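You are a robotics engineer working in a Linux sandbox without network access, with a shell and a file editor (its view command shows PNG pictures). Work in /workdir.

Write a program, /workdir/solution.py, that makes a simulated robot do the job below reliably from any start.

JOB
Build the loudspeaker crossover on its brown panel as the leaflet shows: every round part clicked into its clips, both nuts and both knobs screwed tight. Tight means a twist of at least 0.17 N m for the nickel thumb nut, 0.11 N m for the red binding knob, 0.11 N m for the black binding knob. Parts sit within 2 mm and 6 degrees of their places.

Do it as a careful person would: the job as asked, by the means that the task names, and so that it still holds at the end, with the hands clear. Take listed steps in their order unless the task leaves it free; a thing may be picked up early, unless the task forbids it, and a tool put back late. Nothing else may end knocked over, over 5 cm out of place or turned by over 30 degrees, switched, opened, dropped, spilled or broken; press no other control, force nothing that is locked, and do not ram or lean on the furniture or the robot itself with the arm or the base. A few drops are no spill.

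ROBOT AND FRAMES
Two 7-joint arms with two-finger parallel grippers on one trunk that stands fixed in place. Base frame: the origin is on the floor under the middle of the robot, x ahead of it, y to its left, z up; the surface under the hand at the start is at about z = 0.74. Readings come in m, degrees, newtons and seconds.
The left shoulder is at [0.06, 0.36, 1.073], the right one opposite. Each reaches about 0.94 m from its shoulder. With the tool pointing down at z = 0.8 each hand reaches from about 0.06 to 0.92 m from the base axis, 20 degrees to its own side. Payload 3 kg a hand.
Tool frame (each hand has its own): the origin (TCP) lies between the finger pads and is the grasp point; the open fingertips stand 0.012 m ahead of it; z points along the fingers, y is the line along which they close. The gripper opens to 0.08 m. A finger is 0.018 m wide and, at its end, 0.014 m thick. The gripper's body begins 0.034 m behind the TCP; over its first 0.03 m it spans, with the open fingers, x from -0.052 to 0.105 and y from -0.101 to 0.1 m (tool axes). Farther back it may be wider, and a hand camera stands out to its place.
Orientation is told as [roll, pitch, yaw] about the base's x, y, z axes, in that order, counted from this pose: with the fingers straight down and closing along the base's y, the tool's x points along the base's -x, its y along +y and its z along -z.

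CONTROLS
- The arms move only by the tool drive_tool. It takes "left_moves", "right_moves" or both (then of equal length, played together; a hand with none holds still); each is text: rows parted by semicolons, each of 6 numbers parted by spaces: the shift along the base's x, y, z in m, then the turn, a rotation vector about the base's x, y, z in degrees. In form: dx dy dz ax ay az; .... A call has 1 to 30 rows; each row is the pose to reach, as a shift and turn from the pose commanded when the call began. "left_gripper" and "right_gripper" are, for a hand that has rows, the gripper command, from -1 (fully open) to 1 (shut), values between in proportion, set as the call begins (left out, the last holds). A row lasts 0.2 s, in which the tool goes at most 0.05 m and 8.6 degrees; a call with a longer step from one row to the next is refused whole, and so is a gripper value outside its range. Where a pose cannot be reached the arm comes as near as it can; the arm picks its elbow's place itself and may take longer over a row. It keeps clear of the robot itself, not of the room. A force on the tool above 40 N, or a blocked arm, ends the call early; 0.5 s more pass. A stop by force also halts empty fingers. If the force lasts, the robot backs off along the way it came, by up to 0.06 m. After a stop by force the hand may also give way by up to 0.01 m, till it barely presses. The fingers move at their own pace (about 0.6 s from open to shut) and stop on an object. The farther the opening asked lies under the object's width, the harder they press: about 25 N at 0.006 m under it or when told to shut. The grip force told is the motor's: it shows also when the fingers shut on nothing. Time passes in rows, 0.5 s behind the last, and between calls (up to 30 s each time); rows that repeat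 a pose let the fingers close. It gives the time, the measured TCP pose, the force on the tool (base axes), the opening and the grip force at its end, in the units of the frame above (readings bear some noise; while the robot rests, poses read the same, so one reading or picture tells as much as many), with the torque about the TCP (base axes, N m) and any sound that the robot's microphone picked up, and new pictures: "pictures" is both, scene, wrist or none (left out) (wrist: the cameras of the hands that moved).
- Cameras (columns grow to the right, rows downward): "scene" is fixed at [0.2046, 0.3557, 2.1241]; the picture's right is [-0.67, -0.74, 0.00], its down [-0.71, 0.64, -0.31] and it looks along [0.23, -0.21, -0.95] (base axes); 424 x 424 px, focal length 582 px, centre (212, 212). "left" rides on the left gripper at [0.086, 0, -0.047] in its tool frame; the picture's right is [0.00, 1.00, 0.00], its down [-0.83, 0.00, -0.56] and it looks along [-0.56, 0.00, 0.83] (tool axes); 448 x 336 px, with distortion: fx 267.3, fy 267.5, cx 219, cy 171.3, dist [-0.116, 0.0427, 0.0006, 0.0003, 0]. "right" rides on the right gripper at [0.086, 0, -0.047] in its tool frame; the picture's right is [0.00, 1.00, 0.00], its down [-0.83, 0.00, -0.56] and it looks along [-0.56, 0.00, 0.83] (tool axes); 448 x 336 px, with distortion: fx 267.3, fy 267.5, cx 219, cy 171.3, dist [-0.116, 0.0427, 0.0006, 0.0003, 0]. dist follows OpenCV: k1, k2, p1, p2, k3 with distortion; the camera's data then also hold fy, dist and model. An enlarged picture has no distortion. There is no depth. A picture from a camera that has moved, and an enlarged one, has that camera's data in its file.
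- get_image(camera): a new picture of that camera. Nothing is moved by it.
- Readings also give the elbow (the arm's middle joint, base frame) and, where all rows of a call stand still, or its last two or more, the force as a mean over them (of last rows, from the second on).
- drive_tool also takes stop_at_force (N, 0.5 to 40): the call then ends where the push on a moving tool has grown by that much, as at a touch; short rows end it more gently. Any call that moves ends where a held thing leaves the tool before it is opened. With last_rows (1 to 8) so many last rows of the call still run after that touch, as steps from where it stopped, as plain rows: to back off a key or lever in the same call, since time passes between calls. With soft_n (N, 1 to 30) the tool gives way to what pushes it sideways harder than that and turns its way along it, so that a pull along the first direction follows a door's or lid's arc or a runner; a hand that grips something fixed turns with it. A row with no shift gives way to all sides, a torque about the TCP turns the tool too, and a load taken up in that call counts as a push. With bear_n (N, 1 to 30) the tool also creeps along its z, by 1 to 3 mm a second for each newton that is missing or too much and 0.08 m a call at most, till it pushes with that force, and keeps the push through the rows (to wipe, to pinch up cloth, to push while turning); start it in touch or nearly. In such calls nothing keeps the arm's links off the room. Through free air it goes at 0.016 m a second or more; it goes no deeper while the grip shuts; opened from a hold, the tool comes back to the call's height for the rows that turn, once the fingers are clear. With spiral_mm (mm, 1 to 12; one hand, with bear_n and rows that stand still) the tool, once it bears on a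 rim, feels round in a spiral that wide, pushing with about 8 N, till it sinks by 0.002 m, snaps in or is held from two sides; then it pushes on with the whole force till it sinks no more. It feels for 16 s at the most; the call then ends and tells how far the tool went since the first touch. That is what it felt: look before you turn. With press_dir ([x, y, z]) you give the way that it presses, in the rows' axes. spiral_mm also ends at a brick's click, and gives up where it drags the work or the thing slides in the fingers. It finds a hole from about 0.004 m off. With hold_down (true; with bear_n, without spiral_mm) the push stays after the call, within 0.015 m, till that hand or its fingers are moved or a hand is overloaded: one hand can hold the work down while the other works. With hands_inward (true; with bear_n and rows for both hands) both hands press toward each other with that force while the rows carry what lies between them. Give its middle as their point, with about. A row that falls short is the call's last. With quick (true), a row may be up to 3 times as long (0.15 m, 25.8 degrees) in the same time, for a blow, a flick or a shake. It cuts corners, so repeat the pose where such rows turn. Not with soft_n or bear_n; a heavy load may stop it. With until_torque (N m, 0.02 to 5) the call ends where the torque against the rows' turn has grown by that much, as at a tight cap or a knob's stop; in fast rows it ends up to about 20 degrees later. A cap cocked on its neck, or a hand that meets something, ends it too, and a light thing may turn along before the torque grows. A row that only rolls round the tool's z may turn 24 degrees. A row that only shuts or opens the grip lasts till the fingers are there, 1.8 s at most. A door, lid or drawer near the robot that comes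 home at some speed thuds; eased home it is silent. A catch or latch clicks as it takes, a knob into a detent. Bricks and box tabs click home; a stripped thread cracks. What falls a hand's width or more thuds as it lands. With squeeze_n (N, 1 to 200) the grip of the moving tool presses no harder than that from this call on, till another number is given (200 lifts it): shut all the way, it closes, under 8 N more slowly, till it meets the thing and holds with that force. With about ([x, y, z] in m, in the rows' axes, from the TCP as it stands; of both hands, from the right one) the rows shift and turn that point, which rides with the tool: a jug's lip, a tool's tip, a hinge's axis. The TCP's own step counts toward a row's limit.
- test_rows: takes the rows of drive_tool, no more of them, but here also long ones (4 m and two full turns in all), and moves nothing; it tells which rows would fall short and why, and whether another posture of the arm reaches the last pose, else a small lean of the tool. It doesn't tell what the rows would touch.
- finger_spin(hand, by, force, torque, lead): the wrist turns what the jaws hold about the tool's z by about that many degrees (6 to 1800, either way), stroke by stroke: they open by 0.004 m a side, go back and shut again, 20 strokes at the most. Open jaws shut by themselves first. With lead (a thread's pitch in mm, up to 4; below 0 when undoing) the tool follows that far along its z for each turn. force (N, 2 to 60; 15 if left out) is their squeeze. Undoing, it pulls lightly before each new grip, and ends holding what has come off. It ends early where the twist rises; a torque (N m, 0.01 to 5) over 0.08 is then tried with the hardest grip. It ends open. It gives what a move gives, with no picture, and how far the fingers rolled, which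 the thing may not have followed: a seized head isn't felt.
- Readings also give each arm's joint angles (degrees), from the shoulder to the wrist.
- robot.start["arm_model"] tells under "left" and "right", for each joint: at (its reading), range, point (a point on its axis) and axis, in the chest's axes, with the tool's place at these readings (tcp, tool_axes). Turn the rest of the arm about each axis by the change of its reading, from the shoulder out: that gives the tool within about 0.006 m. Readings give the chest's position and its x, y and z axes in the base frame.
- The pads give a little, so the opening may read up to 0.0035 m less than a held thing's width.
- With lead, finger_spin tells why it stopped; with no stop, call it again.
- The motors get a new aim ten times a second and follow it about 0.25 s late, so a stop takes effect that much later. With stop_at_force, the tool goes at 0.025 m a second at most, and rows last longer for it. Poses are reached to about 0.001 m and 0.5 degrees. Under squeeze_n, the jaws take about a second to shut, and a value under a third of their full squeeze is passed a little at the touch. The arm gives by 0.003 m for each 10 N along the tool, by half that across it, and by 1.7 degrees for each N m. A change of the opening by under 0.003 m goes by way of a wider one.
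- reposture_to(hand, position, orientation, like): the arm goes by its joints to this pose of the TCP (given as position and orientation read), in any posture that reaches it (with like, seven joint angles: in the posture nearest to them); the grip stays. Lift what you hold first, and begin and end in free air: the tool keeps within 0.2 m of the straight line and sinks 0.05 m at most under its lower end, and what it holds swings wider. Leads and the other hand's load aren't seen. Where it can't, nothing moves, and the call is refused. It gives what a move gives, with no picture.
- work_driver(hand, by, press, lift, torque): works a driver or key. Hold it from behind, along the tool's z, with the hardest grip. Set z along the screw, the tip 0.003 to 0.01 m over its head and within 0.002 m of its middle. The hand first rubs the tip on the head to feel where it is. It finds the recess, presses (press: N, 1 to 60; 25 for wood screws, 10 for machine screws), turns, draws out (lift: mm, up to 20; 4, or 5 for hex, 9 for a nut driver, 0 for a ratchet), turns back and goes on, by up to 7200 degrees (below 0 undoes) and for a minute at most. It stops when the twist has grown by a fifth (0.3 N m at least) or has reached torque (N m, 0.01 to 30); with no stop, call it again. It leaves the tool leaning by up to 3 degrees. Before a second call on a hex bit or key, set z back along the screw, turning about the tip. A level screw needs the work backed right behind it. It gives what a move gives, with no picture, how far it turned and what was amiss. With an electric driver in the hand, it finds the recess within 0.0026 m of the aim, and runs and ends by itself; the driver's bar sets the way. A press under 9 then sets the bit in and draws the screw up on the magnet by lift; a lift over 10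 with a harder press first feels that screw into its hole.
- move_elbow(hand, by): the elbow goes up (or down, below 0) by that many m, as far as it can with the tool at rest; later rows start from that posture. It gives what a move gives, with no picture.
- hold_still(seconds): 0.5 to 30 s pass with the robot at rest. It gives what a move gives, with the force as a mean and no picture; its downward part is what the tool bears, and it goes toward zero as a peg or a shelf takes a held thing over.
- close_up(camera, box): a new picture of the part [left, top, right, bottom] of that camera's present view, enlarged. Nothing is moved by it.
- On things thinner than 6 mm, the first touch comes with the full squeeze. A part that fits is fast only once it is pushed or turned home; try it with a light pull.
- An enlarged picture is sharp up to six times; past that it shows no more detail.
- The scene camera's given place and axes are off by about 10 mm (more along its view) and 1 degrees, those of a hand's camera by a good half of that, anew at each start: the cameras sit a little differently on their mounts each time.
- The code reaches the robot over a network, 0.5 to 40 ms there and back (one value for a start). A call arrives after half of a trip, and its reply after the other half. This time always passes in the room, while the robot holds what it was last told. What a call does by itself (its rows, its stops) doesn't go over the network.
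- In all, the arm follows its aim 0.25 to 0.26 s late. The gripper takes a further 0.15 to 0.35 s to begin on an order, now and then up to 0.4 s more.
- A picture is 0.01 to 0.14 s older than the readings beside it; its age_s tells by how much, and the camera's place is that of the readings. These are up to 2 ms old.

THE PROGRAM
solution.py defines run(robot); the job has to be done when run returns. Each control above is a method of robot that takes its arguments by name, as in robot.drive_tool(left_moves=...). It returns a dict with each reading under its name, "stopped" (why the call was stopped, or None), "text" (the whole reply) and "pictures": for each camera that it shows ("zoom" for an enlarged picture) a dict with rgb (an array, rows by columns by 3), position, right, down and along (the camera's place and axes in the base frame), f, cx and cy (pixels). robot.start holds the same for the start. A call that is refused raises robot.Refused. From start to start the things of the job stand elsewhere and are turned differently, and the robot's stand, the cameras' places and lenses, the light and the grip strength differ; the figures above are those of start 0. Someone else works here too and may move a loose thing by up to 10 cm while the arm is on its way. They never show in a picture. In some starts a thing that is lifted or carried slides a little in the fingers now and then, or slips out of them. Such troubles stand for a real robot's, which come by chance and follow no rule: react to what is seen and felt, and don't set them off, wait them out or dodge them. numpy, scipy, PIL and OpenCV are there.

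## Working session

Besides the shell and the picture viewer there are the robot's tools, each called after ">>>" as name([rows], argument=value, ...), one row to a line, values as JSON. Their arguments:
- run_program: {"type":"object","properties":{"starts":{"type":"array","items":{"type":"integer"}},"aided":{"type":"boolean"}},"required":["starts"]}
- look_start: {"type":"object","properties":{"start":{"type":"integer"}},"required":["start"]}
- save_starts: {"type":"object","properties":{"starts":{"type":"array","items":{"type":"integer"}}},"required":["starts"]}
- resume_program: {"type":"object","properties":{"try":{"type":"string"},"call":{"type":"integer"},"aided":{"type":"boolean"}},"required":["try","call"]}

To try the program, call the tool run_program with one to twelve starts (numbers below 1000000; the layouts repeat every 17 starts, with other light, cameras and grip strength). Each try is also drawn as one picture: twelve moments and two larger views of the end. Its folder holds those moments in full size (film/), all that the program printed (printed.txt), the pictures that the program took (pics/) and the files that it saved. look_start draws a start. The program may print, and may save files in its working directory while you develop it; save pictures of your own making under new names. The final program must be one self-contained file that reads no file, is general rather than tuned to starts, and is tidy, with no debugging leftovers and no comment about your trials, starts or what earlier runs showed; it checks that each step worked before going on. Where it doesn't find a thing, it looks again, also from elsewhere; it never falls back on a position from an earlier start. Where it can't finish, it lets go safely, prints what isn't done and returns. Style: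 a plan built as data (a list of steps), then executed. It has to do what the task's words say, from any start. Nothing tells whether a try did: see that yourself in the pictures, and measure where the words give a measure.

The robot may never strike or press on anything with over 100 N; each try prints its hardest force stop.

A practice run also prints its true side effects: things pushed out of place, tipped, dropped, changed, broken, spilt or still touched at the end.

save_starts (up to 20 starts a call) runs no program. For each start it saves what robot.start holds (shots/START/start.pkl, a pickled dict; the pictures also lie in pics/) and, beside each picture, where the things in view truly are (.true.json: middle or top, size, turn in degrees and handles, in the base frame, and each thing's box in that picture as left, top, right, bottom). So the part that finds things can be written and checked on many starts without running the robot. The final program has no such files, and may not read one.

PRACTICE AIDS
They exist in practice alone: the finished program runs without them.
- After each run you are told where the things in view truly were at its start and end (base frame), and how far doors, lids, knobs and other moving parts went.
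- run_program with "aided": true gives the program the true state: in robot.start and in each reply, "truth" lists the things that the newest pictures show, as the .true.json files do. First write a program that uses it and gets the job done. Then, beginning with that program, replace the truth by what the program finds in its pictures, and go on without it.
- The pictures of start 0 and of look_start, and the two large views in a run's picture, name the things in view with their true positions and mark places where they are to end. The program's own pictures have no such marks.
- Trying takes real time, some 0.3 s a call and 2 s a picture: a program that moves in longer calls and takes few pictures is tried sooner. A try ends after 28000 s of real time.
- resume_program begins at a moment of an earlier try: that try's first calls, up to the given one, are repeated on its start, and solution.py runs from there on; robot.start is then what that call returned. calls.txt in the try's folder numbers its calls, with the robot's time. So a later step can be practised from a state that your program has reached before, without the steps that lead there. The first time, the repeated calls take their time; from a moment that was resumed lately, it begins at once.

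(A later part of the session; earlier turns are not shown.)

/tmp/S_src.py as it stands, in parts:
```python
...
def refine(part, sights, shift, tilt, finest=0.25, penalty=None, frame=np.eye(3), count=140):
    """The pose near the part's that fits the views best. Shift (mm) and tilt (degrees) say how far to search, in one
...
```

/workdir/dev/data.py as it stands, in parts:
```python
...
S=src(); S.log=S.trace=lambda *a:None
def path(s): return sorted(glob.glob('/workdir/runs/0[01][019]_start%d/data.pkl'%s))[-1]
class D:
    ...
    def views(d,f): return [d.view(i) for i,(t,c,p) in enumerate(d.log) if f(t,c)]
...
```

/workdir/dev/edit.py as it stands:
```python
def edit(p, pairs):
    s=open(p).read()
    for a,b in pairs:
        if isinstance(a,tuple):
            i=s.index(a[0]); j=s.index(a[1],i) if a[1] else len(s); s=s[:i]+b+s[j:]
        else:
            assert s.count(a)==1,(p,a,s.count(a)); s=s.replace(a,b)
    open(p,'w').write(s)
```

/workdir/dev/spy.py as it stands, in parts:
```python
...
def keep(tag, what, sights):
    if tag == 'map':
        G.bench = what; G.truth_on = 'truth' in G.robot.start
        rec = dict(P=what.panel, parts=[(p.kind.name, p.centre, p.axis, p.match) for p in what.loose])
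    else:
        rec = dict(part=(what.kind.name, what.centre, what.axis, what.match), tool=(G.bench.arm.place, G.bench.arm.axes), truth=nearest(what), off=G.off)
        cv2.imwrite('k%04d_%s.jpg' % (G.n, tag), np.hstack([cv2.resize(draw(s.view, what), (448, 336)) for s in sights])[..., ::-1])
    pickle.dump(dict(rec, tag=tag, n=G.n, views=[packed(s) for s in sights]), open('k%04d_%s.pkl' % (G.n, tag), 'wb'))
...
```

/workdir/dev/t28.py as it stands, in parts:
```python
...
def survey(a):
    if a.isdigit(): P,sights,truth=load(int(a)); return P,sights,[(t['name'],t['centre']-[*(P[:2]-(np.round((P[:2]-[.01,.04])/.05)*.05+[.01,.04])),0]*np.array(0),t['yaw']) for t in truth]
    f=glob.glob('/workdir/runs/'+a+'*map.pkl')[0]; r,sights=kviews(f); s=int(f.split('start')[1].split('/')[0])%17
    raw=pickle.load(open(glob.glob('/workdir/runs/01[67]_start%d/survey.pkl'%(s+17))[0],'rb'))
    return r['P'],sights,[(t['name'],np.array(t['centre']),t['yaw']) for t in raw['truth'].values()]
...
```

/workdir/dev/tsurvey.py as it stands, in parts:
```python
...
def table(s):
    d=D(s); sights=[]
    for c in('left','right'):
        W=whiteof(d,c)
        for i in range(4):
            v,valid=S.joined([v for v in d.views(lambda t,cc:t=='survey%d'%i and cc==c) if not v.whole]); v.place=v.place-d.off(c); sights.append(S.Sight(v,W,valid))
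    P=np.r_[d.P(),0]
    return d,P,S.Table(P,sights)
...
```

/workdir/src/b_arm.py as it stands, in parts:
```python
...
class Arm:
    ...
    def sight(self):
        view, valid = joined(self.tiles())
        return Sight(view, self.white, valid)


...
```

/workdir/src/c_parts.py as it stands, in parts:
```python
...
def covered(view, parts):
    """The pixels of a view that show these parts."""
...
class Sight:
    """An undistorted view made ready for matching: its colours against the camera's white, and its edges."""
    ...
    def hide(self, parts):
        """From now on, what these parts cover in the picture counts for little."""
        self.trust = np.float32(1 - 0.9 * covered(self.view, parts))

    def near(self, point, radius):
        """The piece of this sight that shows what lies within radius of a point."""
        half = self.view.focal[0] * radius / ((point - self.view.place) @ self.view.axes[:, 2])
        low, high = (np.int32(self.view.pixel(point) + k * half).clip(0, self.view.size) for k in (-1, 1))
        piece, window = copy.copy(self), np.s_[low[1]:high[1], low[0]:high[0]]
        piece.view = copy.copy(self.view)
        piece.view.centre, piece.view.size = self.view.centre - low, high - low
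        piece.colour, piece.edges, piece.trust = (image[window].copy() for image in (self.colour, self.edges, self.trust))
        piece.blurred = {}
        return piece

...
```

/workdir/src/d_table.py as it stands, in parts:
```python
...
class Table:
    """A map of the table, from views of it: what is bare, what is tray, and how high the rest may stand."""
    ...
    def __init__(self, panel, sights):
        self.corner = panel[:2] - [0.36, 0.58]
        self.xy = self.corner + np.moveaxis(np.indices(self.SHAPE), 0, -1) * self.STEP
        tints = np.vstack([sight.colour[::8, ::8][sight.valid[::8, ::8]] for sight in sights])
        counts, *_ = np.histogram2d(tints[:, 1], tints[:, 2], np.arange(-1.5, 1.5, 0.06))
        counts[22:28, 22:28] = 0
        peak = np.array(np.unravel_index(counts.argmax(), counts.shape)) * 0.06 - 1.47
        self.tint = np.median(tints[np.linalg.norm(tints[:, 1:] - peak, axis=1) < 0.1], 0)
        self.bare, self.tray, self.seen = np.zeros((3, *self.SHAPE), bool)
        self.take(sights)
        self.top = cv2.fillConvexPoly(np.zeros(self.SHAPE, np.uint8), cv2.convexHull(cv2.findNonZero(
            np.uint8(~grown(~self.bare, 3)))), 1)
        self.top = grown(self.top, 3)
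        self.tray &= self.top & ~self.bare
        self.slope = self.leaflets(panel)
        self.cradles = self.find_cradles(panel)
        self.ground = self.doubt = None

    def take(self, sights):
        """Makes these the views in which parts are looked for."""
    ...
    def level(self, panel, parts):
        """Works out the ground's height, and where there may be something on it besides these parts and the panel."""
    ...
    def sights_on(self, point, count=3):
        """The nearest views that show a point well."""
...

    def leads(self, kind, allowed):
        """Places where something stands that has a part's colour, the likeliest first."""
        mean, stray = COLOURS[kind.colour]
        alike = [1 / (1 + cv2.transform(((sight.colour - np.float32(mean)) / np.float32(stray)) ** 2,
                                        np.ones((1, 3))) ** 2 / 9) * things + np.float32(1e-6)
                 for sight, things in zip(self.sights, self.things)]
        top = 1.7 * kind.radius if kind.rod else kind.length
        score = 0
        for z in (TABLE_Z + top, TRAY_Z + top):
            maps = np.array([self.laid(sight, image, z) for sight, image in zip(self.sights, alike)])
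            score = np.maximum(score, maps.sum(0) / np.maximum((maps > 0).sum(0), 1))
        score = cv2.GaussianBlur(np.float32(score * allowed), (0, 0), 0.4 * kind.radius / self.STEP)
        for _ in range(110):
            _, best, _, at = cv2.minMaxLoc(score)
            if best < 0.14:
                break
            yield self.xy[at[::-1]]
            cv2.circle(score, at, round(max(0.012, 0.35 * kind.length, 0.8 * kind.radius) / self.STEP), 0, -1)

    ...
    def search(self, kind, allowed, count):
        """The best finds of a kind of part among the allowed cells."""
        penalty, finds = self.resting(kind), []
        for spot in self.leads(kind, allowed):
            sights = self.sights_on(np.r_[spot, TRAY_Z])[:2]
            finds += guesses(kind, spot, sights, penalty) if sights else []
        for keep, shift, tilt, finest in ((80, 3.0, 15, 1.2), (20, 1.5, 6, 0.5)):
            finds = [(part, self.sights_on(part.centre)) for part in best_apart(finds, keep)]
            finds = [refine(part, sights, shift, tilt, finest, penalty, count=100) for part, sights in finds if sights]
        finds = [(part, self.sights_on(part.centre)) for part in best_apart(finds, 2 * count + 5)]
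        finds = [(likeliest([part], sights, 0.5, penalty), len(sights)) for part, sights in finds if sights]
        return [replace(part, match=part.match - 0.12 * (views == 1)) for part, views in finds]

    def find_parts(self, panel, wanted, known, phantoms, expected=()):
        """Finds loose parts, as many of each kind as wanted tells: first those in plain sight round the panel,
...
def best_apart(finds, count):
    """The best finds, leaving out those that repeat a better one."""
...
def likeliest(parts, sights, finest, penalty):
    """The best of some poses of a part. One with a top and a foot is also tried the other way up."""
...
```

```bash
cd /workdir; cat src/f_bench.py; cat dev/spy.py; cat dev/sv4.py
```

```text
# ---------------------------------------------------------------- the work

class Bench:
    """What the robot knows of the work, and the ways in which it looks at it and handles it."""

    def __init__(self, robot):
        self.sounds = []
        self.arms = [Arm(robot, side, self.sounds) for side in ('left', 'right')]
        self.panel = self.table = self.held = None
        self.loose, self.phantoms, self.done, self.tried = [], [], [], []
        self.chance, self.offsets = np.random.default_rng(0), itertools.cycle((0.02, -0.06, 0.05, -0.02))

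    def fitted(self):
        return [step.seated(self.panel) for step in self.done]

    def room(self, without=None):
        parts = [part for part in self.loose + self.fitted() if part is not without]
        return Room(self.table, self.table.with_parts(self.table.with_panel(self.panel), parts))

    def carried(self):
        return self.held.out_of(self.arm.place, self.arm.axes)

    def holds(self):
        """Whether the fingers stand as far apart as the held part is wide."""
        kind, end_on = self.held.kind, abs(self.held.axis[1]) > 0.7
        least, most = (kind.length, math.hypot(kind.length, 2 * kind.radius)) if end_on else (2 * kind.radius,) * 2
        return least - 0.0045 < self.arm.width < most + 0.002

    # ------------------------------------------------------------ getting about

    def cross(self, place, axes, opening=None):
        """Takes the working hand to a pose: straight if the way is free, else over what is in the way. Where it comes
        down near things, it goes slowly and stops at a touch."""
        arm, top, guard = self.arm, -np.inf, {}
        far = np.linalg.norm(np.r_[place - arm.place, turn_between(arm.axes, axes) * MM]) > 0.08
        brisk = far and self.held is None
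        if self.table:
            room, poses = self.room(), arm.way(place, axes, 0.004, 3)
            points = np.vstack([BODY, fingers(arm.width), fingers(opening or arm.width)] +
                               ([surface(self.held, 4.0)] if self.held else []))
            lack = room.sunk(room.highest, poses[:, :3], np.array([leaning(pose) for pose in poses]), points).max(1)
            guard = {'stop_at_force': 8} if lack[-1] > -0.025 else {}
            lack += 0.025 if brisk else 0.015 if far else 0.008
            top = (poses[:, 2] + lack).max() if lack.max() > 0 else top
        if top > arm.place[2]:
            arm.move(np.r_[arm.place[:2], top])
        arm.move(np.r_[place[:2], max(top, place[2])], axes, brisk, opening=opening, **({} if far else guard))
        if top > place[2]:
            arm.move(place, axes, **guard)

    def travel(self, place, axes, opening=None):
        """As cross, and sees to it that the arm comes down to its work with its elbow up and its shoulder unwound."""
        arm, low = self.arm, place[2] < SURVEY_Z - 0.05
        for _ in range(2):
            if low and (abs(arm.joints[2]) > 90 or arm.joints[1] < 0 and arm.place[2] > SURVEY_Z - 0.05):
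                self.unwind()
            self.cross(place, axes, opening)
            if not low or abs(arm.joints[2]) < 90:
                break
        if low and abs(arm.joints[2]) > 45:
            arm.raise_elbow()

    def unwind(self):
        arm = self.arm
        high = np.array([min(arm.place[0], READY[0]), arm.place[1], max(arm.place[2], READY[2])])
        if np.linalg.norm(high - arm.place) > 0.01:
            self.cross(high, arm.axes)
        before = arm.joints  #DEV
        arm.unwind()
        log('unwind', before, arm.joints, arm.place)  #DEV

    def park(self):
        self.cross(PARKED * np.array([1, self.arm.outward, 1]), TOOL_DOWN)

    def use(self, arm):
        if arm is not self.arm:
            self.park()
            self.arm = arm

    # ------------------------------------------------------------ finding things

    def spot_panel(self):
        """The panel's rough place, from high above."""
        for ahead, outward in ((0.42, 0.08), (0.5, 0.2), (0.4, -0.05), (0.35, 0.3)):
            self.travel(np.array([ahead, outward * self.arm.outward, 1.05]), TOOL_DOWN)
            match, panel, _ = spot_panel(self.arm.picture())
            log('spot', round(match, 2), panel)  #DEV
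            if match > 0.5:
                return panel
        raise Trouble('the panel is not to be seen')

    def get_bearings(self):
        """Finds the panel, calibrates each camera on it, and maps the table."""
        self.arm, sights = self.arms[1], []
        for arm in self.arms:
            self.use(arm)
            for attempt in range(3):
                found = calibrate(arm, self.spot_panel() if attempt or self.panel is None else self.panel)
                if found is not None:
                    break
            else:
                raise Trouble('the %s camera cannot be calibrated on the panel' % arm.side)
            self.panel = found
            sights += self.overlook(self.panel, SURVEY_VIEWS)
        self.map_table(sights)

    def overlook(self, middle, stations):
        """Wide views from stations round a place."""
        arm, sights = self.arm, []
        for ahead, outward, yaw in stations:
            if np.abs(arm.joints[[0, 2]]).max() > 120:
                self.unwind()
            axes = attitude(yaw=yaw)
            place = [min(middle[0] + ahead, self.panel[0] + 0.235), middle[1] + arm.outward * outward, SURVEY_Z]
            self.travel(arm.within_reach(np.array(place), axes), axes)
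            sights.append(arm.sight())
        return sights

    def map_table(self, sights):
        self.table = Table(self.panel, sights)
        wanted = Counter(step.kind for step in PLAN if step not in self.done)
        self.loose = self.table.find_parts(self.panel, wanted, self.fitted(), self.phantoms, self.loose)
        self.table.level(self.panel, self.loose + self.fitted())
        log('found', len(self.loose), 'of', sum(wanted.values()), [(p.kind.name[:9], round(p.match, 2)) for p in self.loose if p.match < 0.62])  #DEV
        keep('map', self, sights)  #DEV

    def survey(self):
        """Looks over the whole table anew, each time from somewhat other places."""
        sights, middle = [], self.panel[:2] + [next(self.offsets), self.chance.uniform(-0.02, 0.02)]
        for arm in sorted(self.arms, key=lambda arm: arm is not self.arm):
            self.use(arm)
            sights += self.overlook(middle, SURVEY_VIEWS)
        self.map_table(sights)

    def search_near(self, kind, place):
        """Looks for one part round the place where it last was."""
        self.table.take(self.overlook(place, SEARCH_VIEWS))
        finds = self.table.find_parts(self.panel, {kind: 1}, self.loose + self.fitted(), self.phantoms)
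        log('search', kind.name, place, finds and (finds[0].centre, finds[0].axis, finds[0].match))  #DEV
        self.loose += [part for part in finds if np.linalg.norm(part.centre - place) < 0.25]

    def read_print(self, yaws=(0,)):
        tiles, covers = self.arm.tiles(), self.fitted() + ([self.carried()] if self.held else [])
        panel, count = follow_panel(tiles, self.panel, self.arm.mount, covers, yaws)
        log('track', round(count), ((panel - self.panel) * 1000).round(1), true_panel(panel))  #DEV
        return panel, count

    def track_panel(self):
        """Takes the panel's place anew from the print near the hand; tells whether it was seen about where it was."""
        panel, count = self.read_print()
        steady = count >= 25 and np.linalg.norm((panel - self.panel)[:2]) + 0.1 * abs(panel[3] - self.panel[3]) < 0.0025
        self.panel = panel if steady else self.panel
        return steady

    def find_panel(self):
        """Finds the panel again from farther off."""
        for anew in (False, True):
            self.panel = self.spot_panel() if anew else self.panel
            self.travel(self.arm.facing(self.panel[:3], 0.2, TOOL_DOWN), TOOL_DOWN)
            panel, count = self.read_print((0, -1.5, 1.5, -3, 3, -5, 5))
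            if count >= 60:
                self.panel = panel
                return
        raise Trouble('the print on the panel is not to be seen')

    def look_at(self, part, pose):
        """The part as two close views show it; the hand ends just short of a pose in which it would hold it."""
        arm, sights = self.arm, []
        size = math.hypot(part.kind.radius, part.kind.length / 2)
        room, near = self.room(part), pose.back(0.03 + max(part.kind.length / 2 * abs(part.axis[2]), part.kind.radius))
        sides = near - 0.025 * pose.axes[:, 2] + np.outer([-0.045, 0.045], pose.axes[:, 1])
        axes = np.array([pose.axes] * 2)
        costs = room.crowding(sides, axes, np.full(2, pose.opening)) + arm.strain(sides, axes)
        aside = sides[(costs + np.linalg.norm(sides - arm.place, axis=1)).argmin()]
        aside[2] += max(room.sunk(room.highest, aside[None], axes[:1], BODY).max() + 0.01, 0)
        for place in (arm.within_reach(aside, pose.axes), near):
            self.travel(place, pose.axes, pose.opening)
            sights.append(Sight(arm.zoom_on(part.centre, size + 0.02), arm.white))
            eye = sights[-1].view.place
            sights[-1].hide([other for other in self.loose + self.fitted() if not overlap(part, other) and
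                             np.linalg.norm(other.centre - eye) < np.linalg.norm(part.centre - eye) - 0.005])
        found = close_fit(part, sights, self.table.resting(part.kind))
        log('look', part.kind.name, round(found.match, 2), 'moved', ((found.centre - part.centre) * 1000).round(1), found.axis.round(2), true_error(found))  #DEV
        keep('look', found, sights)  #DEV
        return found

    def check_hold(self):
        """Sees how the part lies between the fingers now."""
        arm, kind = self.arm, self.held.kind
        if not self.holds():
            raise Trouble('the %s has slipped in the fingers' % kind.name)
        sights = [Sight(arm.zoom(IN_HAND_BOX), arm.white)]
        expected, tilt = self.carried(), np.array((0.6, 0.2, 1) if abs(self.held.axis[1]) > 0.7 else (0.2, 1, 0.2))

        def penalty(centres, axes):
            away = np.linalg.norm(centres - expected.centre, axis=1) / MM
            slant = np.degrees(np.arccos(np.clip(axes @ expected.axis, -1, 1)))
            return np.minimum(0.004 * away ** 2, 0.012 * away) + 0.003 * slant

        found = refine(expected, sights, (1.5, 0.4, 1.5), 5 * tilt, 0.15, penalty, arm.axes)
        if found.match < SURE:
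            wide = refine(expected, sights, (6, 0.4, 4), np.maximum(25 * tilt ** 2, 1), 0.6, penalty, arm.axes, count=400)
            found = max(found, refine(wide, sights, (1.5, 0.4, 1.5), 5 * tilt, 0.15, penalty, arm.axes), key=lambda part: part.match)
        held = found.into(arm.place, arm.axes)
        log('hold', round(found.match, 2), (held.centre * 1000).round(1), 'skew', skew(kind, held.axis).round(1), 'was', (self.held.centre * 1000).round(1), 'w', arm.width, true_error(found))  #DEV
        keep('hold', found, sights)  #DEV
        if found.match > LEAST:
            self.held = held

    # ------------------------------------------------------------ handling things

    def plan_grasp(self, part, step, near=None):
        room, seat = self.room(part), step.seated(self.panel)
        usual = [Part(part.kind, depth * UP, AHEAD if part.kind.rod else -UP) for depth in (0.006, 0.011)]
        seats = {arm: min(best_seat(room, arm, held, seat).cost for held in usual) for arm in self.arms}

        def bias(arm, places, axes):
            costs = 0.7 * (arm is not self.arm) + 0.1 * np.linalg.norm(axes - arm.axes, axis=(1, 2))
            for pose in self.tried:
                closing = axes[..., 1] @ pose.axes[:, 1]
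                alike = (closing * (axes[..., 2] @ pose.axes[:, 2])) ** 12
                costs = costs + (7 + 2 * closing) * alike * np.exp(-(np.linalg.norm(places - pose.place, axis=1) / 0.007) ** 2)
            if near:
                costs = costs + 3 * np.minimum(np.linalg.norm(axes - near.axes, axis=(1, 2)) + (arm is not near.arm), 1)
            return costs

        return best_grasp(room, self.arms, part, seats, step, bias)

    def choose(self, step):
        """The loose part for a step, and a way to take it; looks for it if none is known."""
        for phantoms in (self.phantoms, []):
            if not any(part.kind is step.kind for part in self.loose):
                self.phantoms = phantoms
                self.survey()
        options = [(part, self.plan_grasp(part, step)) for part in self.loose if part.kind is step.kind]
        if not options:
            raise Trouble('the %s is nowhere to be seen' % step.kind.name)
        seat = step.seated(self.panel).centre
        return min(options, key=lambda o: o[1].cost + 20 * np.linalg.norm(o[0].centre - seat))

    def take(self, step):
        """Shuts the fingers on the part for a step."""
        part, grasp = self.choose(step)
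        for _ in range(3):
            log('grasp', grasp.arm.side, 'cost', round(grasp.cost, 1), grasp.place, np.round(lean_and_yaw(grasp.axes)[0]), np.round(lean_and_yaw(grasp.axes)[1]), 'held', (part.into(grasp.place, grasp.axes).centre * 1000).round(1))  #DEV
            if grasp.cost >= BARRED:
                raise Trouble('the %s is out of reach' % step.kind.name)
            self.use(grasp.arm)
            self.tried.append(grasp)
            found = self.look_at(part, grasp)
            self.loose.remove(part)
            least = max(LIKELY - 0.015 * len(self.tried), LEAST) if step.kind.rod else LEAST
            if found.match < least or any(overlap(found, other) for other in self.fitted()):
                self.phantoms.append(part)
                self.search_near(step.kind, part.centre)
                raise Trouble('the %s is not where it was seen' % step.kind.name)
            part, before = at_rest(found), self.tried.pop()
            self.loose.append(part)
            grasp = self.plan_grasp(part, step, before)
            if grasp.arm is before.arm and np.linalg.norm(turn_between(grasp.axes, before.axes)) < 25:
                break
        self.use(grasp.arm)
        arm, along = self.arm, grasp.axes[:, 2]
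        clear = ((grasp.place - surface(part, 3.0)) @ along).max() + FINGERTIP + 0.004
        self.tried.append(grasp)
        self.travel(grasp.back(clear + 0.012), grasp.axes, grasp.opening)
        arm.settle(grasp.back(clear), grasp.axes, 0.0008)
        met = arm.creep(grasp.place, grasp.axes, along, 0.009, 0.002, 5)
        log('down', met, (arm.axes.T @ (arm.place - grasp.place) * 1000).round(1), arm.force)  #DEV
        if met and (grasp.place - arm.place) @ along > grasp.spare:
            raise Trouble('the fingers met something beside the %s' % step.kind.name)
        if met:
            arm.shift(-0.0007 * along)
        arm.grip(0, squeeze_n=SQUEEZE)
        self.loose.remove(part)
        self.held = squared(part.into(arm.place, arm.axes))
< truncated lines 280-343 >
...heck_hold()
            if not self.held_well(step):
                return None
            pose = next_seat(arm, self.held, step.seated(self.panel))
            arm.settle(pose.place + (step.entry() + height) * UP, pose.axes, 0.0005 if height < 0.004 else 0.002)
        arm.tare()
        return pose

    def clip(self, step, pose):
        """Presses a round part into its clips. Tells whether it was heard to click in."""
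        arm = self.arm
        arm.press(pose.place - 0.006 * UP, pose.axes, CLIP_FORCE)
        log('clip', ((arm.place - pose.place) * 1000).round(1), arm.force, self.sounds)  #DEV
        arm.ease()
        return self.sounds[-1:] == ['snap']

    def slip(self, step, pose):
        """Lowers a part down its post till it rests. Tells whether it was felt to go all the way."""
        arm = self.arm
        arm.press(pose.place - 0.002 * UP, pose.axes, POST_FORCE)
        log('slip', ((arm.place - pose.place) * 1000).round(1), arm.force)  #DEV
        arm.ease()
        if arm.place[2] - pose.place[2] > step.entry() - 0.002:
            raise Trouble('the %s missed its post' % step.kind.name)
        return self.holds() and arm.place[2] - pose.place[2] < 0.003

    def catch_thread(self, step, pose):
        """Presses a nut or knob on its post and turns it, till a light pull finds it fast."""
        arm = self.arm
        for _ in range(3):
            arm.press(pose.place + (THREAD - 0.003) * UP, pose.axes, POST_FORCE - 1)
            log('start', ((arm.place - pose.place) * 1000).round(1), arm.force, true_part(self.carried()))  #DEV
            if arm.place[2] - pose.place[2] > step.entry() - 0.0005:
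                break
            stroke = arm.roll_left(-1)
            turned = arm.roll(-stroke, PITCH * stroke / 360, until_torque=0.1)
            log('first stroke', round(turned), bool(arm.reply['stopped']), ((arm.place - pose.place) * 1000).round(1), arm.force, true_part(self.carried()))  #DEV
            if arm.tug():
                return
            arm.roll(-turned)
        arm.shift(0.01 * UP, pace=0.003, stop_at_force=3)
        raise Trouble('the %s does not catch its thread' % step.kind.name)

    def new_grip(self, step, squeeze):
        """Lets go of a nut or knob on its post, winds the wrist back and takes hold again. Returns the free stroke."""
        arm, kind, seat = self.arm, step.kind, step.seated(self.panel)
        arm.grip(2 * kind.radius + 0.008)
        arm.roll(arm.roll_left(1))
        place = seat.waist() + (FINGERTIP - kind.bite + PITCH) * UP
        arm.settle(place, attitude(yaw=lean_and_yaw(arm.axes)[1]), 0.0007)
        arm.grip(0, squeeze_n=squeeze)
        self.held = seat.into(arm.place, arm.axes)
        if not self.holds():
            self.let_go(2 * kind.radius + 0.008)
            raise Trouble('the %s has come off its post' % kind.name)
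        return arm.roll_left(-1)

    def tighten(self, step):
        """Turns a seated nut or knob on till the fingers slip. Tells whether it stands the twist that makes it tight."""
        arm = self.arm
        for degrees, margin in ((90, 2.0), (30, 1.15)):
            self.new_grip(step, HARD_SQUEEZE)
            before = arm.joints[6]  #DEV
            arm.roll(-degrees, pace=3, until_torque=margin * step.twist)
            log('tighten', margin, round(arm.joints[6] - before), bool(arm.reply['stopped']), arm.reply[arm.side + '_torque'][2], arm.reply[arm.side + '_finger_force'], true_part(step.seated(self.panel)))  #DEV
            if arm.reply['stopped']:
                return True
        return False

    def screw(self, step, pose):
        """Sets a nut or knob on its post, runs it down stroke by stroke and tightens it. Tells that it is tight."""
        arm = self.arm
        self.catch_thread(step, pose)
        for _ in range(12):
            stroke = self.new_grip(step, SQUEEZE)
            before = arm.joints[6]  #DEV
            arm.roll(-stroke, PITCH * stroke / 360, until_torque=0.1)
            log('stroke', round(arm.joints[6] - before), bool(arm.reply['stopped']), arm.force, arm.width, arm.reply['stopped'] and true_part(step.seated(self.panel)))  #DEV
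            if arm.reply['stopped'] and self.tighten(step):
                return True
        raise Trouble('the %s does not come tight' % step.kind.name)

    def inspect(self, step, pose, felt):
        """Looks whether the part that was just let go sits in its place; more strictly if it was not felt to go home."""
        part = self.loose[-1]
        found = self.look_at(step.seated(self.panel), pose)
        if not self.track_panel():
            self.find_panel()
        seat = step.seated(self.panel)
        off, slant = (found.centre - seat.centre) / MM, angle_between(found.axis, seat.axis)
        slant = slant if step.kind.sided else min(slant, 180 - slant)
        log('inspect', off.round(1), round(slant, 1), felt)  #DEV
        self.loose.remove(part)
        level = np.all(np.array([off[2], slant]) < np.array(SITS[step.action]) / (1 if felt else 2.5))
        if found.match > LEAST and level and np.linalg.norm(off) < 4 or felt and FAINT < found.match < LIKELY:
            return
        self.loose.append(found if found.match > LEAST else part)
        raise Trouble('the %s does not sit in its place' % step.kind.name)

    def recover(self, step):
        """After a mishap: gets the hand empty and clear."""
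        arm = self.arm
        if not self.held:
            arm.shift(-0.02 * arm.axes[:, 2], pace=0.01)
            return
        caught = self.started(step) or arm.shift(0.02 * UP, pace=0.004, stop_at_force=6)['stopped']
        arm.grip(0)
        if arm.width < 0.003:
            part, self.held = self.carried(), None
            self.search_near(part.kind, part.centre * [1, 1, 0] + TABLE_Z * UP)
        elif caught:
            self.let_go()
        else:
            self.set_down()

    def attempt(self, step):
        """One try at a step. Tells whether it is done, or the part was only set down to be taken in a better way."""
        self.take(step)
        if self.started(step) and self.held_well(step):
            pose = next_seat(self.arm, self.held, step.seated(self.panel))
            self.arm.tare()
        else:
            pose = self.line_up(step)
        if not pose:
            self.set_down()
            return False
        felt = getattr(self, step.action)(step, pose)
        self.let_go()
        self.inspect(step, pose if not step.twist else self.upright(step), felt)
        return True

    def upright(self, step):
        """An easy pose over a screwed part, with the elbow back up."""
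        self.arm.raise_elbow()
        usual = Part(step.kind, (FINGERTIP - step.kind.bite) * UP, -UP)
        return best_seat(self.room(), self.arm, usual, step.seated(self.panel))

    def carry_out(self, step):
        """Does one step of the plan and checks it; tries again where it goes wrong."""
        self.tried, self.phantoms, troubles, upset = [], [], [], False
        self.sounds.clear()
        for _ in range(ATTEMPTS):
            try:
                if upset:
                    self.recover(step)
                    if len(troubles) % 4 == 0:
                        self.survey()
                upset = False
                if self.attempt(step):
                    return self.done.append(step)
            except Trouble as error:
                print('%s; trying again' % error)
                log('TROUBLE', error)  #DEV
                troubles, upset = troubles + [error], True
        raise troubles[-1] if troubles else Trouble('the %s cannot be taken the right way' % step.kind.name)

    def withdraw(self, step):
        """Lets go of what the hand may still hold, and takes it clear of the work."""
        for way_out in (lambda: self.held and self.recover(step), lambda: self.held and self.let_go(), self.park):
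            try:
                way_out()
            except Trouble as error:
                print('While withdrawing: %s.' % error)


def at_rest(part, within=6):
    """The part set lying or standing, if it nearly is."""
    for axis in (UP, -UP, unit(part.axis * [1, 1, 0])):
        if angle_between(part.axis, axis) < within:
            sinks = reach_down(part.kind, part.axis) - reach_down(part.kind, axis) if within > 10 else 0
            return replace(part, centre=part.centre - sinks * UP, axis=axis)
    return part


def squared(held):
    """A part, in the tool frame, as the pads set it when they shut."""
    axis = held.axis if abs(held.axis[1]) > 0.7 else unit(held.axis * [1, 0, 1])
    return replace(held, centre=held.centre * [1, 0, 1], axis=axis)


def run(robot):
    robot = Spy(robot)  #DEV
    bench, step = Bench(robot), PLAN[0]
    try:
        bench.get_bearings()
        for step in PLAN:
            log('STEP', step.kind.name, step.spot)  #DEV
            bench.carry_out(step)
    except Trouble as error:
        print('Stopped: %s.' % error)
    last_checks(bench)  #DEV
    bench.withdraw(step)
    left = [step.kind.name for step in PLAN if step not in bench.done]
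    print('Not done: %s.' % ', '.join(left) if left else 'The crossover is built.')
    report(bench)  #DEV

import pickle, time, traceback
np.set_printoptions(suppress=True, linewidth=250, precision=4)
LOG = open('log.txt', 'w'); CALLS = open('moves.txt', 'w'); KEPT = []
LIMIT = 3200
class G: t = 0; n = 0; truth = {}; off = None; panel = None; robot = None; fresh = []; real = time.time()
def trace(*a): print('   ', *a, file=CALLS, flush=True)
def log(*a): print('%d/%.0f' % (G.n, G.t), *a, file=LOG, flush=True)
class Spy:
    def __init__(s, robot): s.r = robot; s.start = robot.start; s.Refused = robot.Refused; G.robot = s; s.note(robot.start)
    def note(s, r):
        G.t = r.get('time_s', G.t)
        if r.get('truth'):
            G.fresh = r['truth']
            for t in r['truth']:
                if 'panel' in t['name']: G.panel = (np.array(t['centre']), t['yaw'], G.t)
    def __getattr__(s, n):
        def f(**k):
            G.n += 1
            if G.t > LIMIT: log('TIME LIMIT'); raise SystemError('time limit')
            try: r = getattr(s.r, n)(**k)
            except s.Refused as e: log('REFUSED', n, k, e); raise
            s.note(r)
            heard = [l for l in r['text'].split('\n') if l.startswith('heard') or 'short' in l]
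            if heard: log('  ', n, heard, r.get('heard'))
            if n == 'move_elbow': log('elbow', r[k['hand'] + '_elbow'], r[k['hand'] + '_joint angles'], r['stopped'])
            if n == 'drive_tool':
                side = 'left' if 'left_moves' in k else 'right'; rows = k[side + '_moves'].split(';')
                print(G.n, G.t, side[0], len(rows), np.array(rows[-1].split(), float), {a: b for a, b in k.items() if 'moves' not in a}, '->', r[side + '_position'], r[side + '_orientation'], r[side + '_wrist_force'], r[side + '_torque'][2], r[side + '_grip_width'], r[side + '_finger_force'], r[side + '_joint angles'], r[side + '_elbow'], r['stopped'] and r['stopped'][:70], heard, file=CALLS, flush=True)
                if r['stopped'] and 'grew by the amount' not in r['stopped']: log('   stop:', r['stopped'][:150])
            return r
        return f
def true_panel(panel):
    if G.panel is None or G.t - G.panel[2] > 3: return ''
    G.off = np.zeros(3)
    return 'TRUE err %s yaw %.1f/%.0f' % (((panel[:2] - G.off[:2] - G.panel[0][:2]) * 1000).round(1), np.degrees(panel[3]), G.panel[1])
def nearest(part):
    c = [t for t in G.fresh if t['name'] == part.kind.name]
    return min(c, key=lambda t: np.linalg.norm(t['centre'] - part.centre)) if c else None
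def true_error(part):
    t = nearest(part)
    return '' if t is None else 'TRUE err %s tilt %s' % (((part.centre - (0 if G.off is None else G.off) - t['centre']) * 1000).round(1), t['tilt'])
def true_part(part):
    if not G.truth_on: return ''
    side = min(('left', 'right'), key=lambda s: np.linalg.norm(G.bench.arms[s == 'right'].place - part.centre))
    G.robot.close_up(camera=side, box=[190, 240, 250, 285]); t = nearest(part)
    return '' if t is None else 'TRUE %s yaw %s tilt %s' % (t['centre'], t['yaw'], t['tilt'])
def draw(view, part):
    rgb = view.rgb.copy(); k = part.kind; a = part.axis; eye = view.place - part.centre; e1 = unit(eye - (eye @ a) * a + 1e-9); F = np.c_[e1, np.cross(a, e1), a]; e = eye @ F / .001
    r = k.rims; vis = np.maximum(((e - r[:, :3]) * r[:, 6:9]).sum(1), ((e - r[:, :3]) * r[:, 9:12]).sum(1)) > 0
    f = k.flanks; c = np.minimum(f[:, 0] / e[0], 1); P = np.vstack([r[vis, :3], np.c_[f[:, 0] * c, f[:, 0] * f[:, 2] * np.sqrt(1 - c * c), f[:, 1]]])
    for p in view.pixel(part.centre + P @ F.T * .001): cv2.circle(rgb, tuple(np.rint(p * 16).astype(int).tolist()), 20, (255, 0, 255), -1, cv2.LINE_AA, 4)
    return rgb
def packed(sg): 
    d = dict(sg.view.__dict__); d['rgb'] = cv2.imencode('.png', sg.view.rgb)[1]
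    return d, np.packbits(sg.valid), np.median((log_colour(cv2.GaussianBlur(sg.view.rgb.astype(np.float32), (0, 0), .9)) - sg.colour)[::20, ::20].reshape(-1, 3), 0)
def keep(tag, what, sights):
    if tag == 'map':
        G.bench = what; G.truth_on = 'truth' in G.robot.start
        rec = dict(P=what.panel, parts=[(p.kind.name, p.centre, p.axis, p.match) for p in what.loose])
    else:
        rec = dict(part=(what.kind.name, what.centre, what.axis, what.match), tool=(G.bench.arm.place, G.bench.arm.axes), truth=nearest(what), off=G.off)
        cv2.imwrite('k%04d_%s.jpg' % (G.n, tag), np.hstack([cv2.resize(draw(s.view, what), (448, 336)) for s in sights])[..., ::-1])
    pickle.dump(dict(rec, tag=tag, n=G.n, views=[packed(s) for s in sights]), open('k%04d_%s.pkl' % (G.n, tag), 'wb'))
def last_checks(bench):
    try:
        if bench.table and not bench.held:
            P = bench.panel; bench.find_panel(); log('spot again', bench.spot_panel() - P)
    except Trouble as e: log('last checks', e)
def report(bench):
    log('END done', len(bench.done), 'real %.0f' % (time.time() - G.real), 'panel', bench.panel)
_run = run
def run(robot):
    try: _run(robot)
    except Exception: log(traceback.format_exc()); raise
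"""Survey benchmark on the first maps of earlier runs."""
import sys; sys.path.insert(0,'/workdir/dev')
from t28 import *
from multiprocessing import Pool
WANT=S.Counter(st.kind for st in S.PLAN)
def one(a):
    P,sights,truth=survey(a); t0=time.time(); T=S.Table(P,sights); parts=T.find_parts(P,WANT,[],[])
    err=lambda p:min([np.linalg.norm(p.centre-t[1])*1000 for t in truth if t[0]==p.kind.name],default=-1)
    print(a,len(parts),'t%.0f'%(time.time()-t0),[k.name for k in WANT if sum(p.kind is k for p in parts)<WANT[k]],['%s %.2f e%.0f'%(p.kind.name[:11],p.match,err(p)) for p in parts if err(p)>5 or p.match<.58],flush=True)
if __name__=='__main__':
    A=sys.argv[1:] or [f[len('/workdir/runs/'):-8] for f in sorted(glob.glob('/workdir/runs/02[1-9]*/k02[01]*map.pkl'))[::-1]]+[str(i) for i in range(17)]
    with Pool(2,maxtasksperchild=1) as p: p.map(one,A,1)
```

```bash
cd /workdir; sed -n 276,346p src/f_bench.py; cat dev/t28.py | head -40; cat dev/build.sh
```

```text
            arm.shift(-0.0007 * along)
        arm.grip(0, squeeze_n=SQUEEZE)
        self.loose.remove(part)
        self.held = squared(part.into(arm.place, arm.axes))
        if not self.holds():
            width = arm.width
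            self.let_go(grasp.opening)
            raise Trouble('the fingers shut to %.0f mm, not on the %s' % (width / MM, step.kind.name))

    def lift(self):
        arm = self.arm
        on_post = any(np.linalg.norm(base_to_panel(self.panel, self.carried().centre)[:2] - post) < 3 for post in POST_HEIGHTS)
        arm.shift(0.012 * unit(UP - arm.axes[:, 2]), pace=0.004, stop_at_force=4 if on_post else 10)
        if arm.reply['stopped'] and self.holds():
            raise Trouble('the %s is caught on something' % self.let_go().kind.name)
        self.check_hold()

    def let_go(self, opening=0):
        """Opens the fingers a little and draws them back; the part is loose again."""
        arm, part = self.arm, self.carried()
        arm.grip(max(arm.width + 0.0075, opening))
        self.held = None
        self.loose.append(part)
        arm.shift(-0.035 * arm.axes[:, 2], pace=0.012)
        return part

    def set_down(self):
        """Puts the held part on the free table, as nearly in its right attitude as the hand can."""
        arm = self.arm
        rest = best_rest(self.room(), self.arms, arm, self.held, self.panel)
        log('rest', round(rest.cost, 1), rest.place, np.round(lean_and_yaw(rest.axes)[0]), np.round(lean_and_yaw(rest.axes)[1]))  #DEV
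        self.travel(rest.place + (0.014 if self.holds() else 0.03) * UP, rest.axes)
        if self.holds():
            self.check_hold()
        part = self.carried()
        drop = part.centre[2] - reach_down(part.kind, part.axis) - TABLE_Z
        arm.creep(arm.place - (drop + 0.002) * UP, rest.axes, -UP, 0.008, 0.0012, 2.5)
        part = self.let_go()
        self.loose[-1] = at_rest(part, 45)
        self.tried = []

    def held_well(self, step):
        """Whether the part lies in the fingers so that it can be fitted."""
        kind, (aside, _, _), axis = self.held.kind, self.held.centre, self.held.axis
        return abs(skew(kind, axis)) < SQUARE[step.action] and abs(axis[1]) < 0.7 and abs(aside) < (0.007 if kind.rod else 0.003)

    def started(self, step):
        """Whether the held part is already some way into its clips or on its post."""
        part, seat = self.carried(), step.seated(self.panel)
        off = part.centre - seat.centre
        return np.linalg.norm(off[:2]) < 0.003 and off[2] < step.entry() - 0.002 and abs(part.axis @ seat.axis) > 0.98

    def line_up(self, step):
        """Lifts the held part and brings it just over its clips or its post. Returns the pose at its seat, or None."""
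        arm = self.arm
        self.lift()
        for first in (True, False):
            pose = best_seat(self.room(), arm, self.held, step.seated(self.panel))
            if pose.cost > 25 or not self.held_well(step):
                return None
            self.travel(pose.place + (step.entry() + 0.03) * UP, pose.axes)
            if self.track_panel() or not first:
                break
            self.find_panel()
        if step.twist:
            arm.roll(arm.roll_left(1) - 10)
        for height in (0.005, 0.003):
            self.check_hold()
            if not self.held_well(step):
                return None
            pose = next_seat(arm, self.held, step.seated(self.panel))
import sys; sys.path.insert(0,'/workdir/dev')
from sv import *
def survey(a):
    if a.isdigit(): P,sights,truth=load(int(a)); return P,sights,[(t['name'],t['centre']-[*(P[:2]-(np.round((P[:2]-[.01,.04])/.05)*.05+[.01,.04])),0]*np.array(0),t['yaw']) for t in truth]
    f=glob.glob('/workdir/runs/'+a+'*map.pkl')[0]; r,sights=kviews(f); s=int(f.split('start')[1].split('/')[0])%17
    raw=pickle.load(open(glob.glob('/workdir/runs/01[67]_start%d/survey.pkl'%(s+17))[0],'rb'))
    return r['P'],sights,[(t['name'],np.array(t['centre']),t['yaw']) for t in raw['truth'].values()]
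if __name__=='__main__':
  items=[]
  for a in sys.argv[1:]:
    a,name=a.split(':'); P,sights,truth=survey(a); T=S.Table(P,sights); k=[v for n,v in KIND.items() if n.startswith(name)][0]
    _,c,y=[t for t in truth if t[0]==k.name][0]; y=np.radians(y)
    free=T.top&(T.slope<S.TABLE_Z+.012); usual=~T.on_panel(P,2)&(np.abs(T.xy[...,1]-P[1])<.4)
    L=np.array(list(T.leads(k,free&usual))); d=np.linalg.norm(L-c[:2],axis=1); pen=T.resting(k)
    g=T.sights_on(c); p=S.refine(S.Part(k,c,np.array([np.cos(y),np.sin(y),0]) if k.rod else S.UP),g,2,10,.5)
    finds=[]
    for spot in L:
        sg=T.sights_on(np.r_[spot,S.TRAY_Z])[:2]; finds+=S.guesses(k,spot,sg,pen) if sg else []
    finds=S.best_apart(finds,300); near=[(i,round(float(f.match),2),round(np.linalg.norm(f.centre-c)*1000),round(abs(f.axis@p.axis),2)) for i,f in enumerate(finds) if np.linalg.norm(f.centre-c)<.02][:3]
    print(a,'true',round(p.match,2),[np.ravel(S.in_view(k,p.centre[None],p.axis[None],x,.75)).round(1).tolist() for x in g],'at blur2',S.likeness(k,p.centre[None],p.axis[None],g[:2],2.).round(2),'leads',len(L),[(int(i),round(d[i]*1000)) for i in np.argsort(d)[:2]],'rank',near,'top',[round(float(finds[i].match),2) for i in (0,21,min(60,len(finds)-1))])
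    items+=[(a,crop([f for f in sights if f.view.place is x.view.place][0].view,[p],260,.05)) for x in g]
  sheet(items,'/workdir/v/a.png',cols=6,size=(260,260))
#!/bin/bash
# dev/build.sh [final] : builds solution.py; the dev build keeps the #DEV lines and adds dev/spy.py
cd /workdir
if [ "$1" = final ]; then cat src/[a-y]_*.py | grep -v '#DEV$' > solution.py; else cat src/[a-y]_*.py dev/spy.py "$@" > solution.py; fi
python3 -m py_compile solution.py && wc -l solution.py
```

```bash
cd /workdir; python3 - <<'E'
import sys; sys.path.insert(0,'dev')
from edit import edit
edit('src/d_table.py',[("""            finds = [(part, self.sights_on(part.centre)) for part in best_apart(finds, keep)]
            finds = [refine(part, sights, shift, tilt, finest, penalty, count=100) for part, sights in finds if sights]
        finds = [(part, self.sights_on(part.centre)) for part in best_apart(finds, 2 * count + 5)]
        finds = [(likeliest([part], sights, 0.5, penalty), len(sights)) for part, sights in finds if sights]
""","""            finds = [refine(part, sights, shift, tilt, finest, penalty, count=100)
                     for part, sights in self.with_sights(best_apart(finds, keep))]
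        finds = [(likeliest([part], sights, 0.5, penalty), len(sights))
                 for part, sights in self.with_sights(best_apart(finds, 2 * count + 5))]
"""),
("""    def leads(self, kind, allowed):""","""    def with_sights(self, parts):
        \"\"\"Those of the parts that are in view, each with its nearest views.\"\"\"
        for part in parts:
            sights = self.sights_on(part.centre)
            if sights:
                yield part, sights

    def leads(self, kind, allowed):""")])
E
cat dev/sv.py | head -50; cat > dev/t30.py <<'E'
import sys; sys.path.insert(0,'/workdir/dev')
from t28 import *
import cProfile,pstats,resource
rss=lambda:resource.getrusage(0).ru_maxrss//1024
WANT=S.Counter(st.kind for st in S.PLAN)
print('base',rss())
P,sights,truth=survey(sys.argv[1]); print('loaded',rss(),len(sights),sights[0].colour.shape,sights[0].colour.dtype)
pr=cProfile.Profile(); pr.enable()
T=S.Table(P,sights); print('table',rss()); parts=T.find_parts(P,WANT,[],[]); print('found',len(parts),rss()); T.level(P,parts); print(rss())
pr.disable(); pstats.Stats(pr).sort_stats('tottime').print_stats(14); pstats.Stats(pr).sort_stats('cumtime').print_stats(22)
E
dev/build.sh; OMP_NUM_THREADS=1 timeout 500 python3 dev/t30.py 024_start65/k0202 2>&1 | cut -c1-150
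```

```text
import sys,time; sys.path.insert(0,'/workdir/dev')
from data import *
cv2.setNumThreads(1)
def mkview(dd):
    v=S.View.__new__(S.View); v.__dict__.update(dd); return v
def load(s):
    raw=pickle.load(open(glob.glob('/workdir/runs/01[67]_start%d/survey.pkl'%(s+17))[0],'rb')); sights=[]
    for side,d,valid,white in raw['views']:
        v=mkview(d); v.rgb=cv2.imdecode(v.rgb,1); valid=np.unpackbits(valid)[:v.rgb.shape[0]*v.rgb.shape[1]].reshape(v.rgb.shape[:2])>0; valid[550:]=0
        sights.append(S.Sight(v,white,valid))
    P=raw['P']; off=np.r_[P[:2]-(np.round((P[:2]-[.01,.04])/.05)*.05+[.01,.04]),0]
    truth=[dict(t,centre=np.array(t['centre'])+off) for t in raw['truth'].values() if t['name'] in KIND]
    return P,sights,truth
def mapimg(T,parts):
    H=T.with_parts(T.ground,parts); im=cv2.applyColorMap(np.uint8(np.clip((H-.74)/.06,0,1)*255),cv2.COLORMAP_VIRIDIS)[...,::-1].copy()
    im[T.with_parts(np.zeros(T.SHAPE),parts)>0]=(255,60,60); return im[::-1,::-1]
def kviews(f):
    r=pickle.load(open(f,'rb')); out=[]
    for d,valid,white in r['views']:
        v=mkview(d); v.rgb=cv2.imdecode(v.rgb,1); valid=np.unpackbits(valid)[:v.rgb.shape[0]*v.rgb.shape[1]].reshape(v.rgb.shape[:2])>0
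        out.append(S.Sight(v,white,valid))
    return r,out
2044 solution.py
base 79
loaded 345 16 (564, 879, 3) float32
table 345
found 17 422
422
         16704001 function calls (16703222 primitive calls) in 72.175 seconds

   Ordered by: internal time
   List reduced from 333 to 14 due to restriction <14>

   ncalls  tottime  percall  cumtime  percall filename:lineno(function)
    40256   18.157    0.000   61.270    0.002 /tmp/S_src.py:769(in_view)
   120768   10.632    0.000   10.945    0.000 /tmp/S_src.py:778(seen)
   161144    8.443    0.000    8.443    0.000 {remap}
     9689    5.512    0.001    5.512    0.001 {GaussianBlur}
   789845    3.473    0.000    3.473    0.000 {method 'reduce' of 'numpy.ufunc' objects}
   120768    3.128    0.000    3.525    0.000 /tmp/S_src.py:785(facing)
    40256    2.573    0.000    2.573    0.000 {built-in method numpy._core._multiarray_umath.c_einsum}
   241536    1.943    0.000    1.943    0.000 /tmp/S_src.py:790(<genexpr>)
   120768    1.529    0.000    1.529    0.000 /tmp/S_src.py:801(<genexpr>)
      911    1.152    0.001    2.086    0.002 /tmp/S_src.py:1096(leads)
    80512    0.774    0.000    2.458    0.000 /tmp/S_src.py:808(all_round)
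    16976    0.689    0.000    0.689    0.000 {method 'copy' of 'numpy.ndarray' objects}


         16704001 function calls (16703222 primitive calls) in 72.175 seconds

   Ordered by: cumulative time
   List reduced from 333 to 22 due to restriction <22>

   ncalls  tottime  percall  cumtime  percall filename:lineno(function)
        1    0.002    0.002   71.024   71.024 /tmp/S_src.py:1138(find_parts)
       14    0.056    0.004   70.908    5.065 /tmp/S_src.py:1125(search)
    15008    0.258    0.000   61.775    0.004 /tmp/S_src.py:821(likeness)
    40256   18.157    0.000   61.270    0.002 /tmp/S_src.py:769(in_view)
     1040    0.526    0.001   43.094    0.041 /tmp/S_src.py:842(refine)
    12515    0.043    0.000   41.692    0.003 /tmp/S_src.py:853(score)
      893    0.338    0.000   22.221    0.025 /tmp/S_src.py:1187(guesses)
   120768   10.632    0.000   10.945    0.000 /tmp/S_src.py:778(seen)
    80512    0.139    0.000   10.525    0.000 /tmp/S_src.py:788(sample)
   161144    8.443    0.000    8.443    0.000 {remap}
    40256    0.234    0.000    5.781    0.000 /tmp/S_src.py:761(edge_map)
     9689    5.512    0.001    5.512    0.001 {GaussianBlur}
   120768    3.128    0.000    3.525    0.000 /tmp/S_src.py:785(facing)
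   789845    3.473    0.000    3.473    0.000 {method 'reduce' of 'numpy.ufunc' objects}
   483128    0.182    0.000    2.774    0.000 {method 'sum' of 'numpy.ndarray' objects}
    40256    2.573    0.000    2.573    0.000 {built-in method numpy._core._multiarray_umath.c_einsum}
    80512    0.774    0.000    2.458    0.000 /tmp/S_src.py:808(all_round)
     2009    0.017    0.000    2.147    0.001 /tmp/S_src.py:1080(sights_on)
      911    1.152    0.001    2.086    0.002 /tmp/S_src.py:1096(leads)
   241536    1.943    0.000    1.943    0.000 /tmp/S_src.py:790(<genexpr>)
```

```bash
cd /workdir; python3 - <<'E'
import sys; sys.path.insert(0,'dev')
from edit import edit
edit('src/c_parts.py',[("""        self.trust = np.float32(1 - 0.9 * covered(self.view, parts))
""","""        self.trust[:] = 1 - 0.9 * covered(self.view, parts)

    def packed(self):
        \"\"\"This sight in half the memory; only the pieces that near cuts from it are then fit for matching.\"\"\"
        self.colour, self.edges, self.trust = (np.float16(image) for image in (self.colour, self.edges, self.trust))
        return self
"""),
("""        piece.colour, piece.edges, piece.trust = (image[window].copy() for image in (self.colour, self.edges, self.trust))
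""","""        piece.colour, piece.edges, piece.trust = (image[window].astype(np.float32)
                                                  for image in (self.colour, self.edges, self.trust))
""")])
edit('src/b_arm.py',[("return Sight(view, self.white, valid)","return Sight(view, self.white, valid).packed()")])
edit('src/d_table.py',[("tints = np.vstack([sight.colour[::8, ::8][sight.valid[::8, ::8]] for sight in sights])","tints = np.vstack([sight.colour[::8, ::8][sight.valid[::8, ::8]] for sight in sights], dtype=np.float32)")])
edit('src/f_bench.py',[("""        keep('map', self, sights)  #DEV
""","""        keep('map', self, sights)  #DEV
        self.table.take([])
""")])
edit('dev/sv.py',[("sights.append(S.Sight(v,white,valid))","sights.append(S.Sight(v,white,valid).packed())"),("out.append(S.Sight(v,white,valid))","out.append(S.Sight(v,white,valid).packed() if r['tag']=='map' else S.Sight(v,white,valid))")])
E
dev/build.sh; OMP_NUM_THREADS=1 timeout 500 python3 dev/t30.py 024_start65/k0202 2>&1 | cut -c1-150 | head -24
```

```text
2051 solution.py
base 79
loaded 260 16 (564, 879, 3) float16
table 262
found 17 330
330
         16685713 function calls (16684934 primitive calls) in 75.565 seconds

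   Ordered by: internal time
   List reduced from 333 to 14 due to restriction <14>

   ncalls  tottime  percall  cumtime  percall filename:lineno(function)
    40202   17.766    0.000   59.798    0.001 /tmp/S_src.py:775(in_view)
   120606   10.458    0.000   10.766    0.000 /tmp/S_src.py:784(seen)
   160928    8.092    0.000    8.092    0.000 {remap}
     9687    5.357    0.001    5.357    0.001 {GaussianBlur}
   143440    4.822    0.000    4.822    0.000 {method 'astype' of 'numpy.ndarray' objects}
   788952    3.502    0.000    3.502    0.000 {method 'reduce' of 'numpy.ufunc' objects}
   120606    3.062    0.000    3.446    0.000 /tmp/S_src.py:791(facing)
    40202    2.524    0.000    2.524    0.000 {built-in method numpy._core._multiarray_umath.c_einsum}
   241212    1.908    0.000    1.908    0.000 /tmp/S_src.py:796(<genexpr>)
      911    1.651    0.002    2.522    0.003 /tmp/S_src.py:1102(leads)
   120606    1.477    0.000    1.477    0.000 /tmp/S_src.py:807(<genexpr>)
    80404    0.761    0.000    2.410    0.000 /tmp/S_src.py:814(all_round)
```

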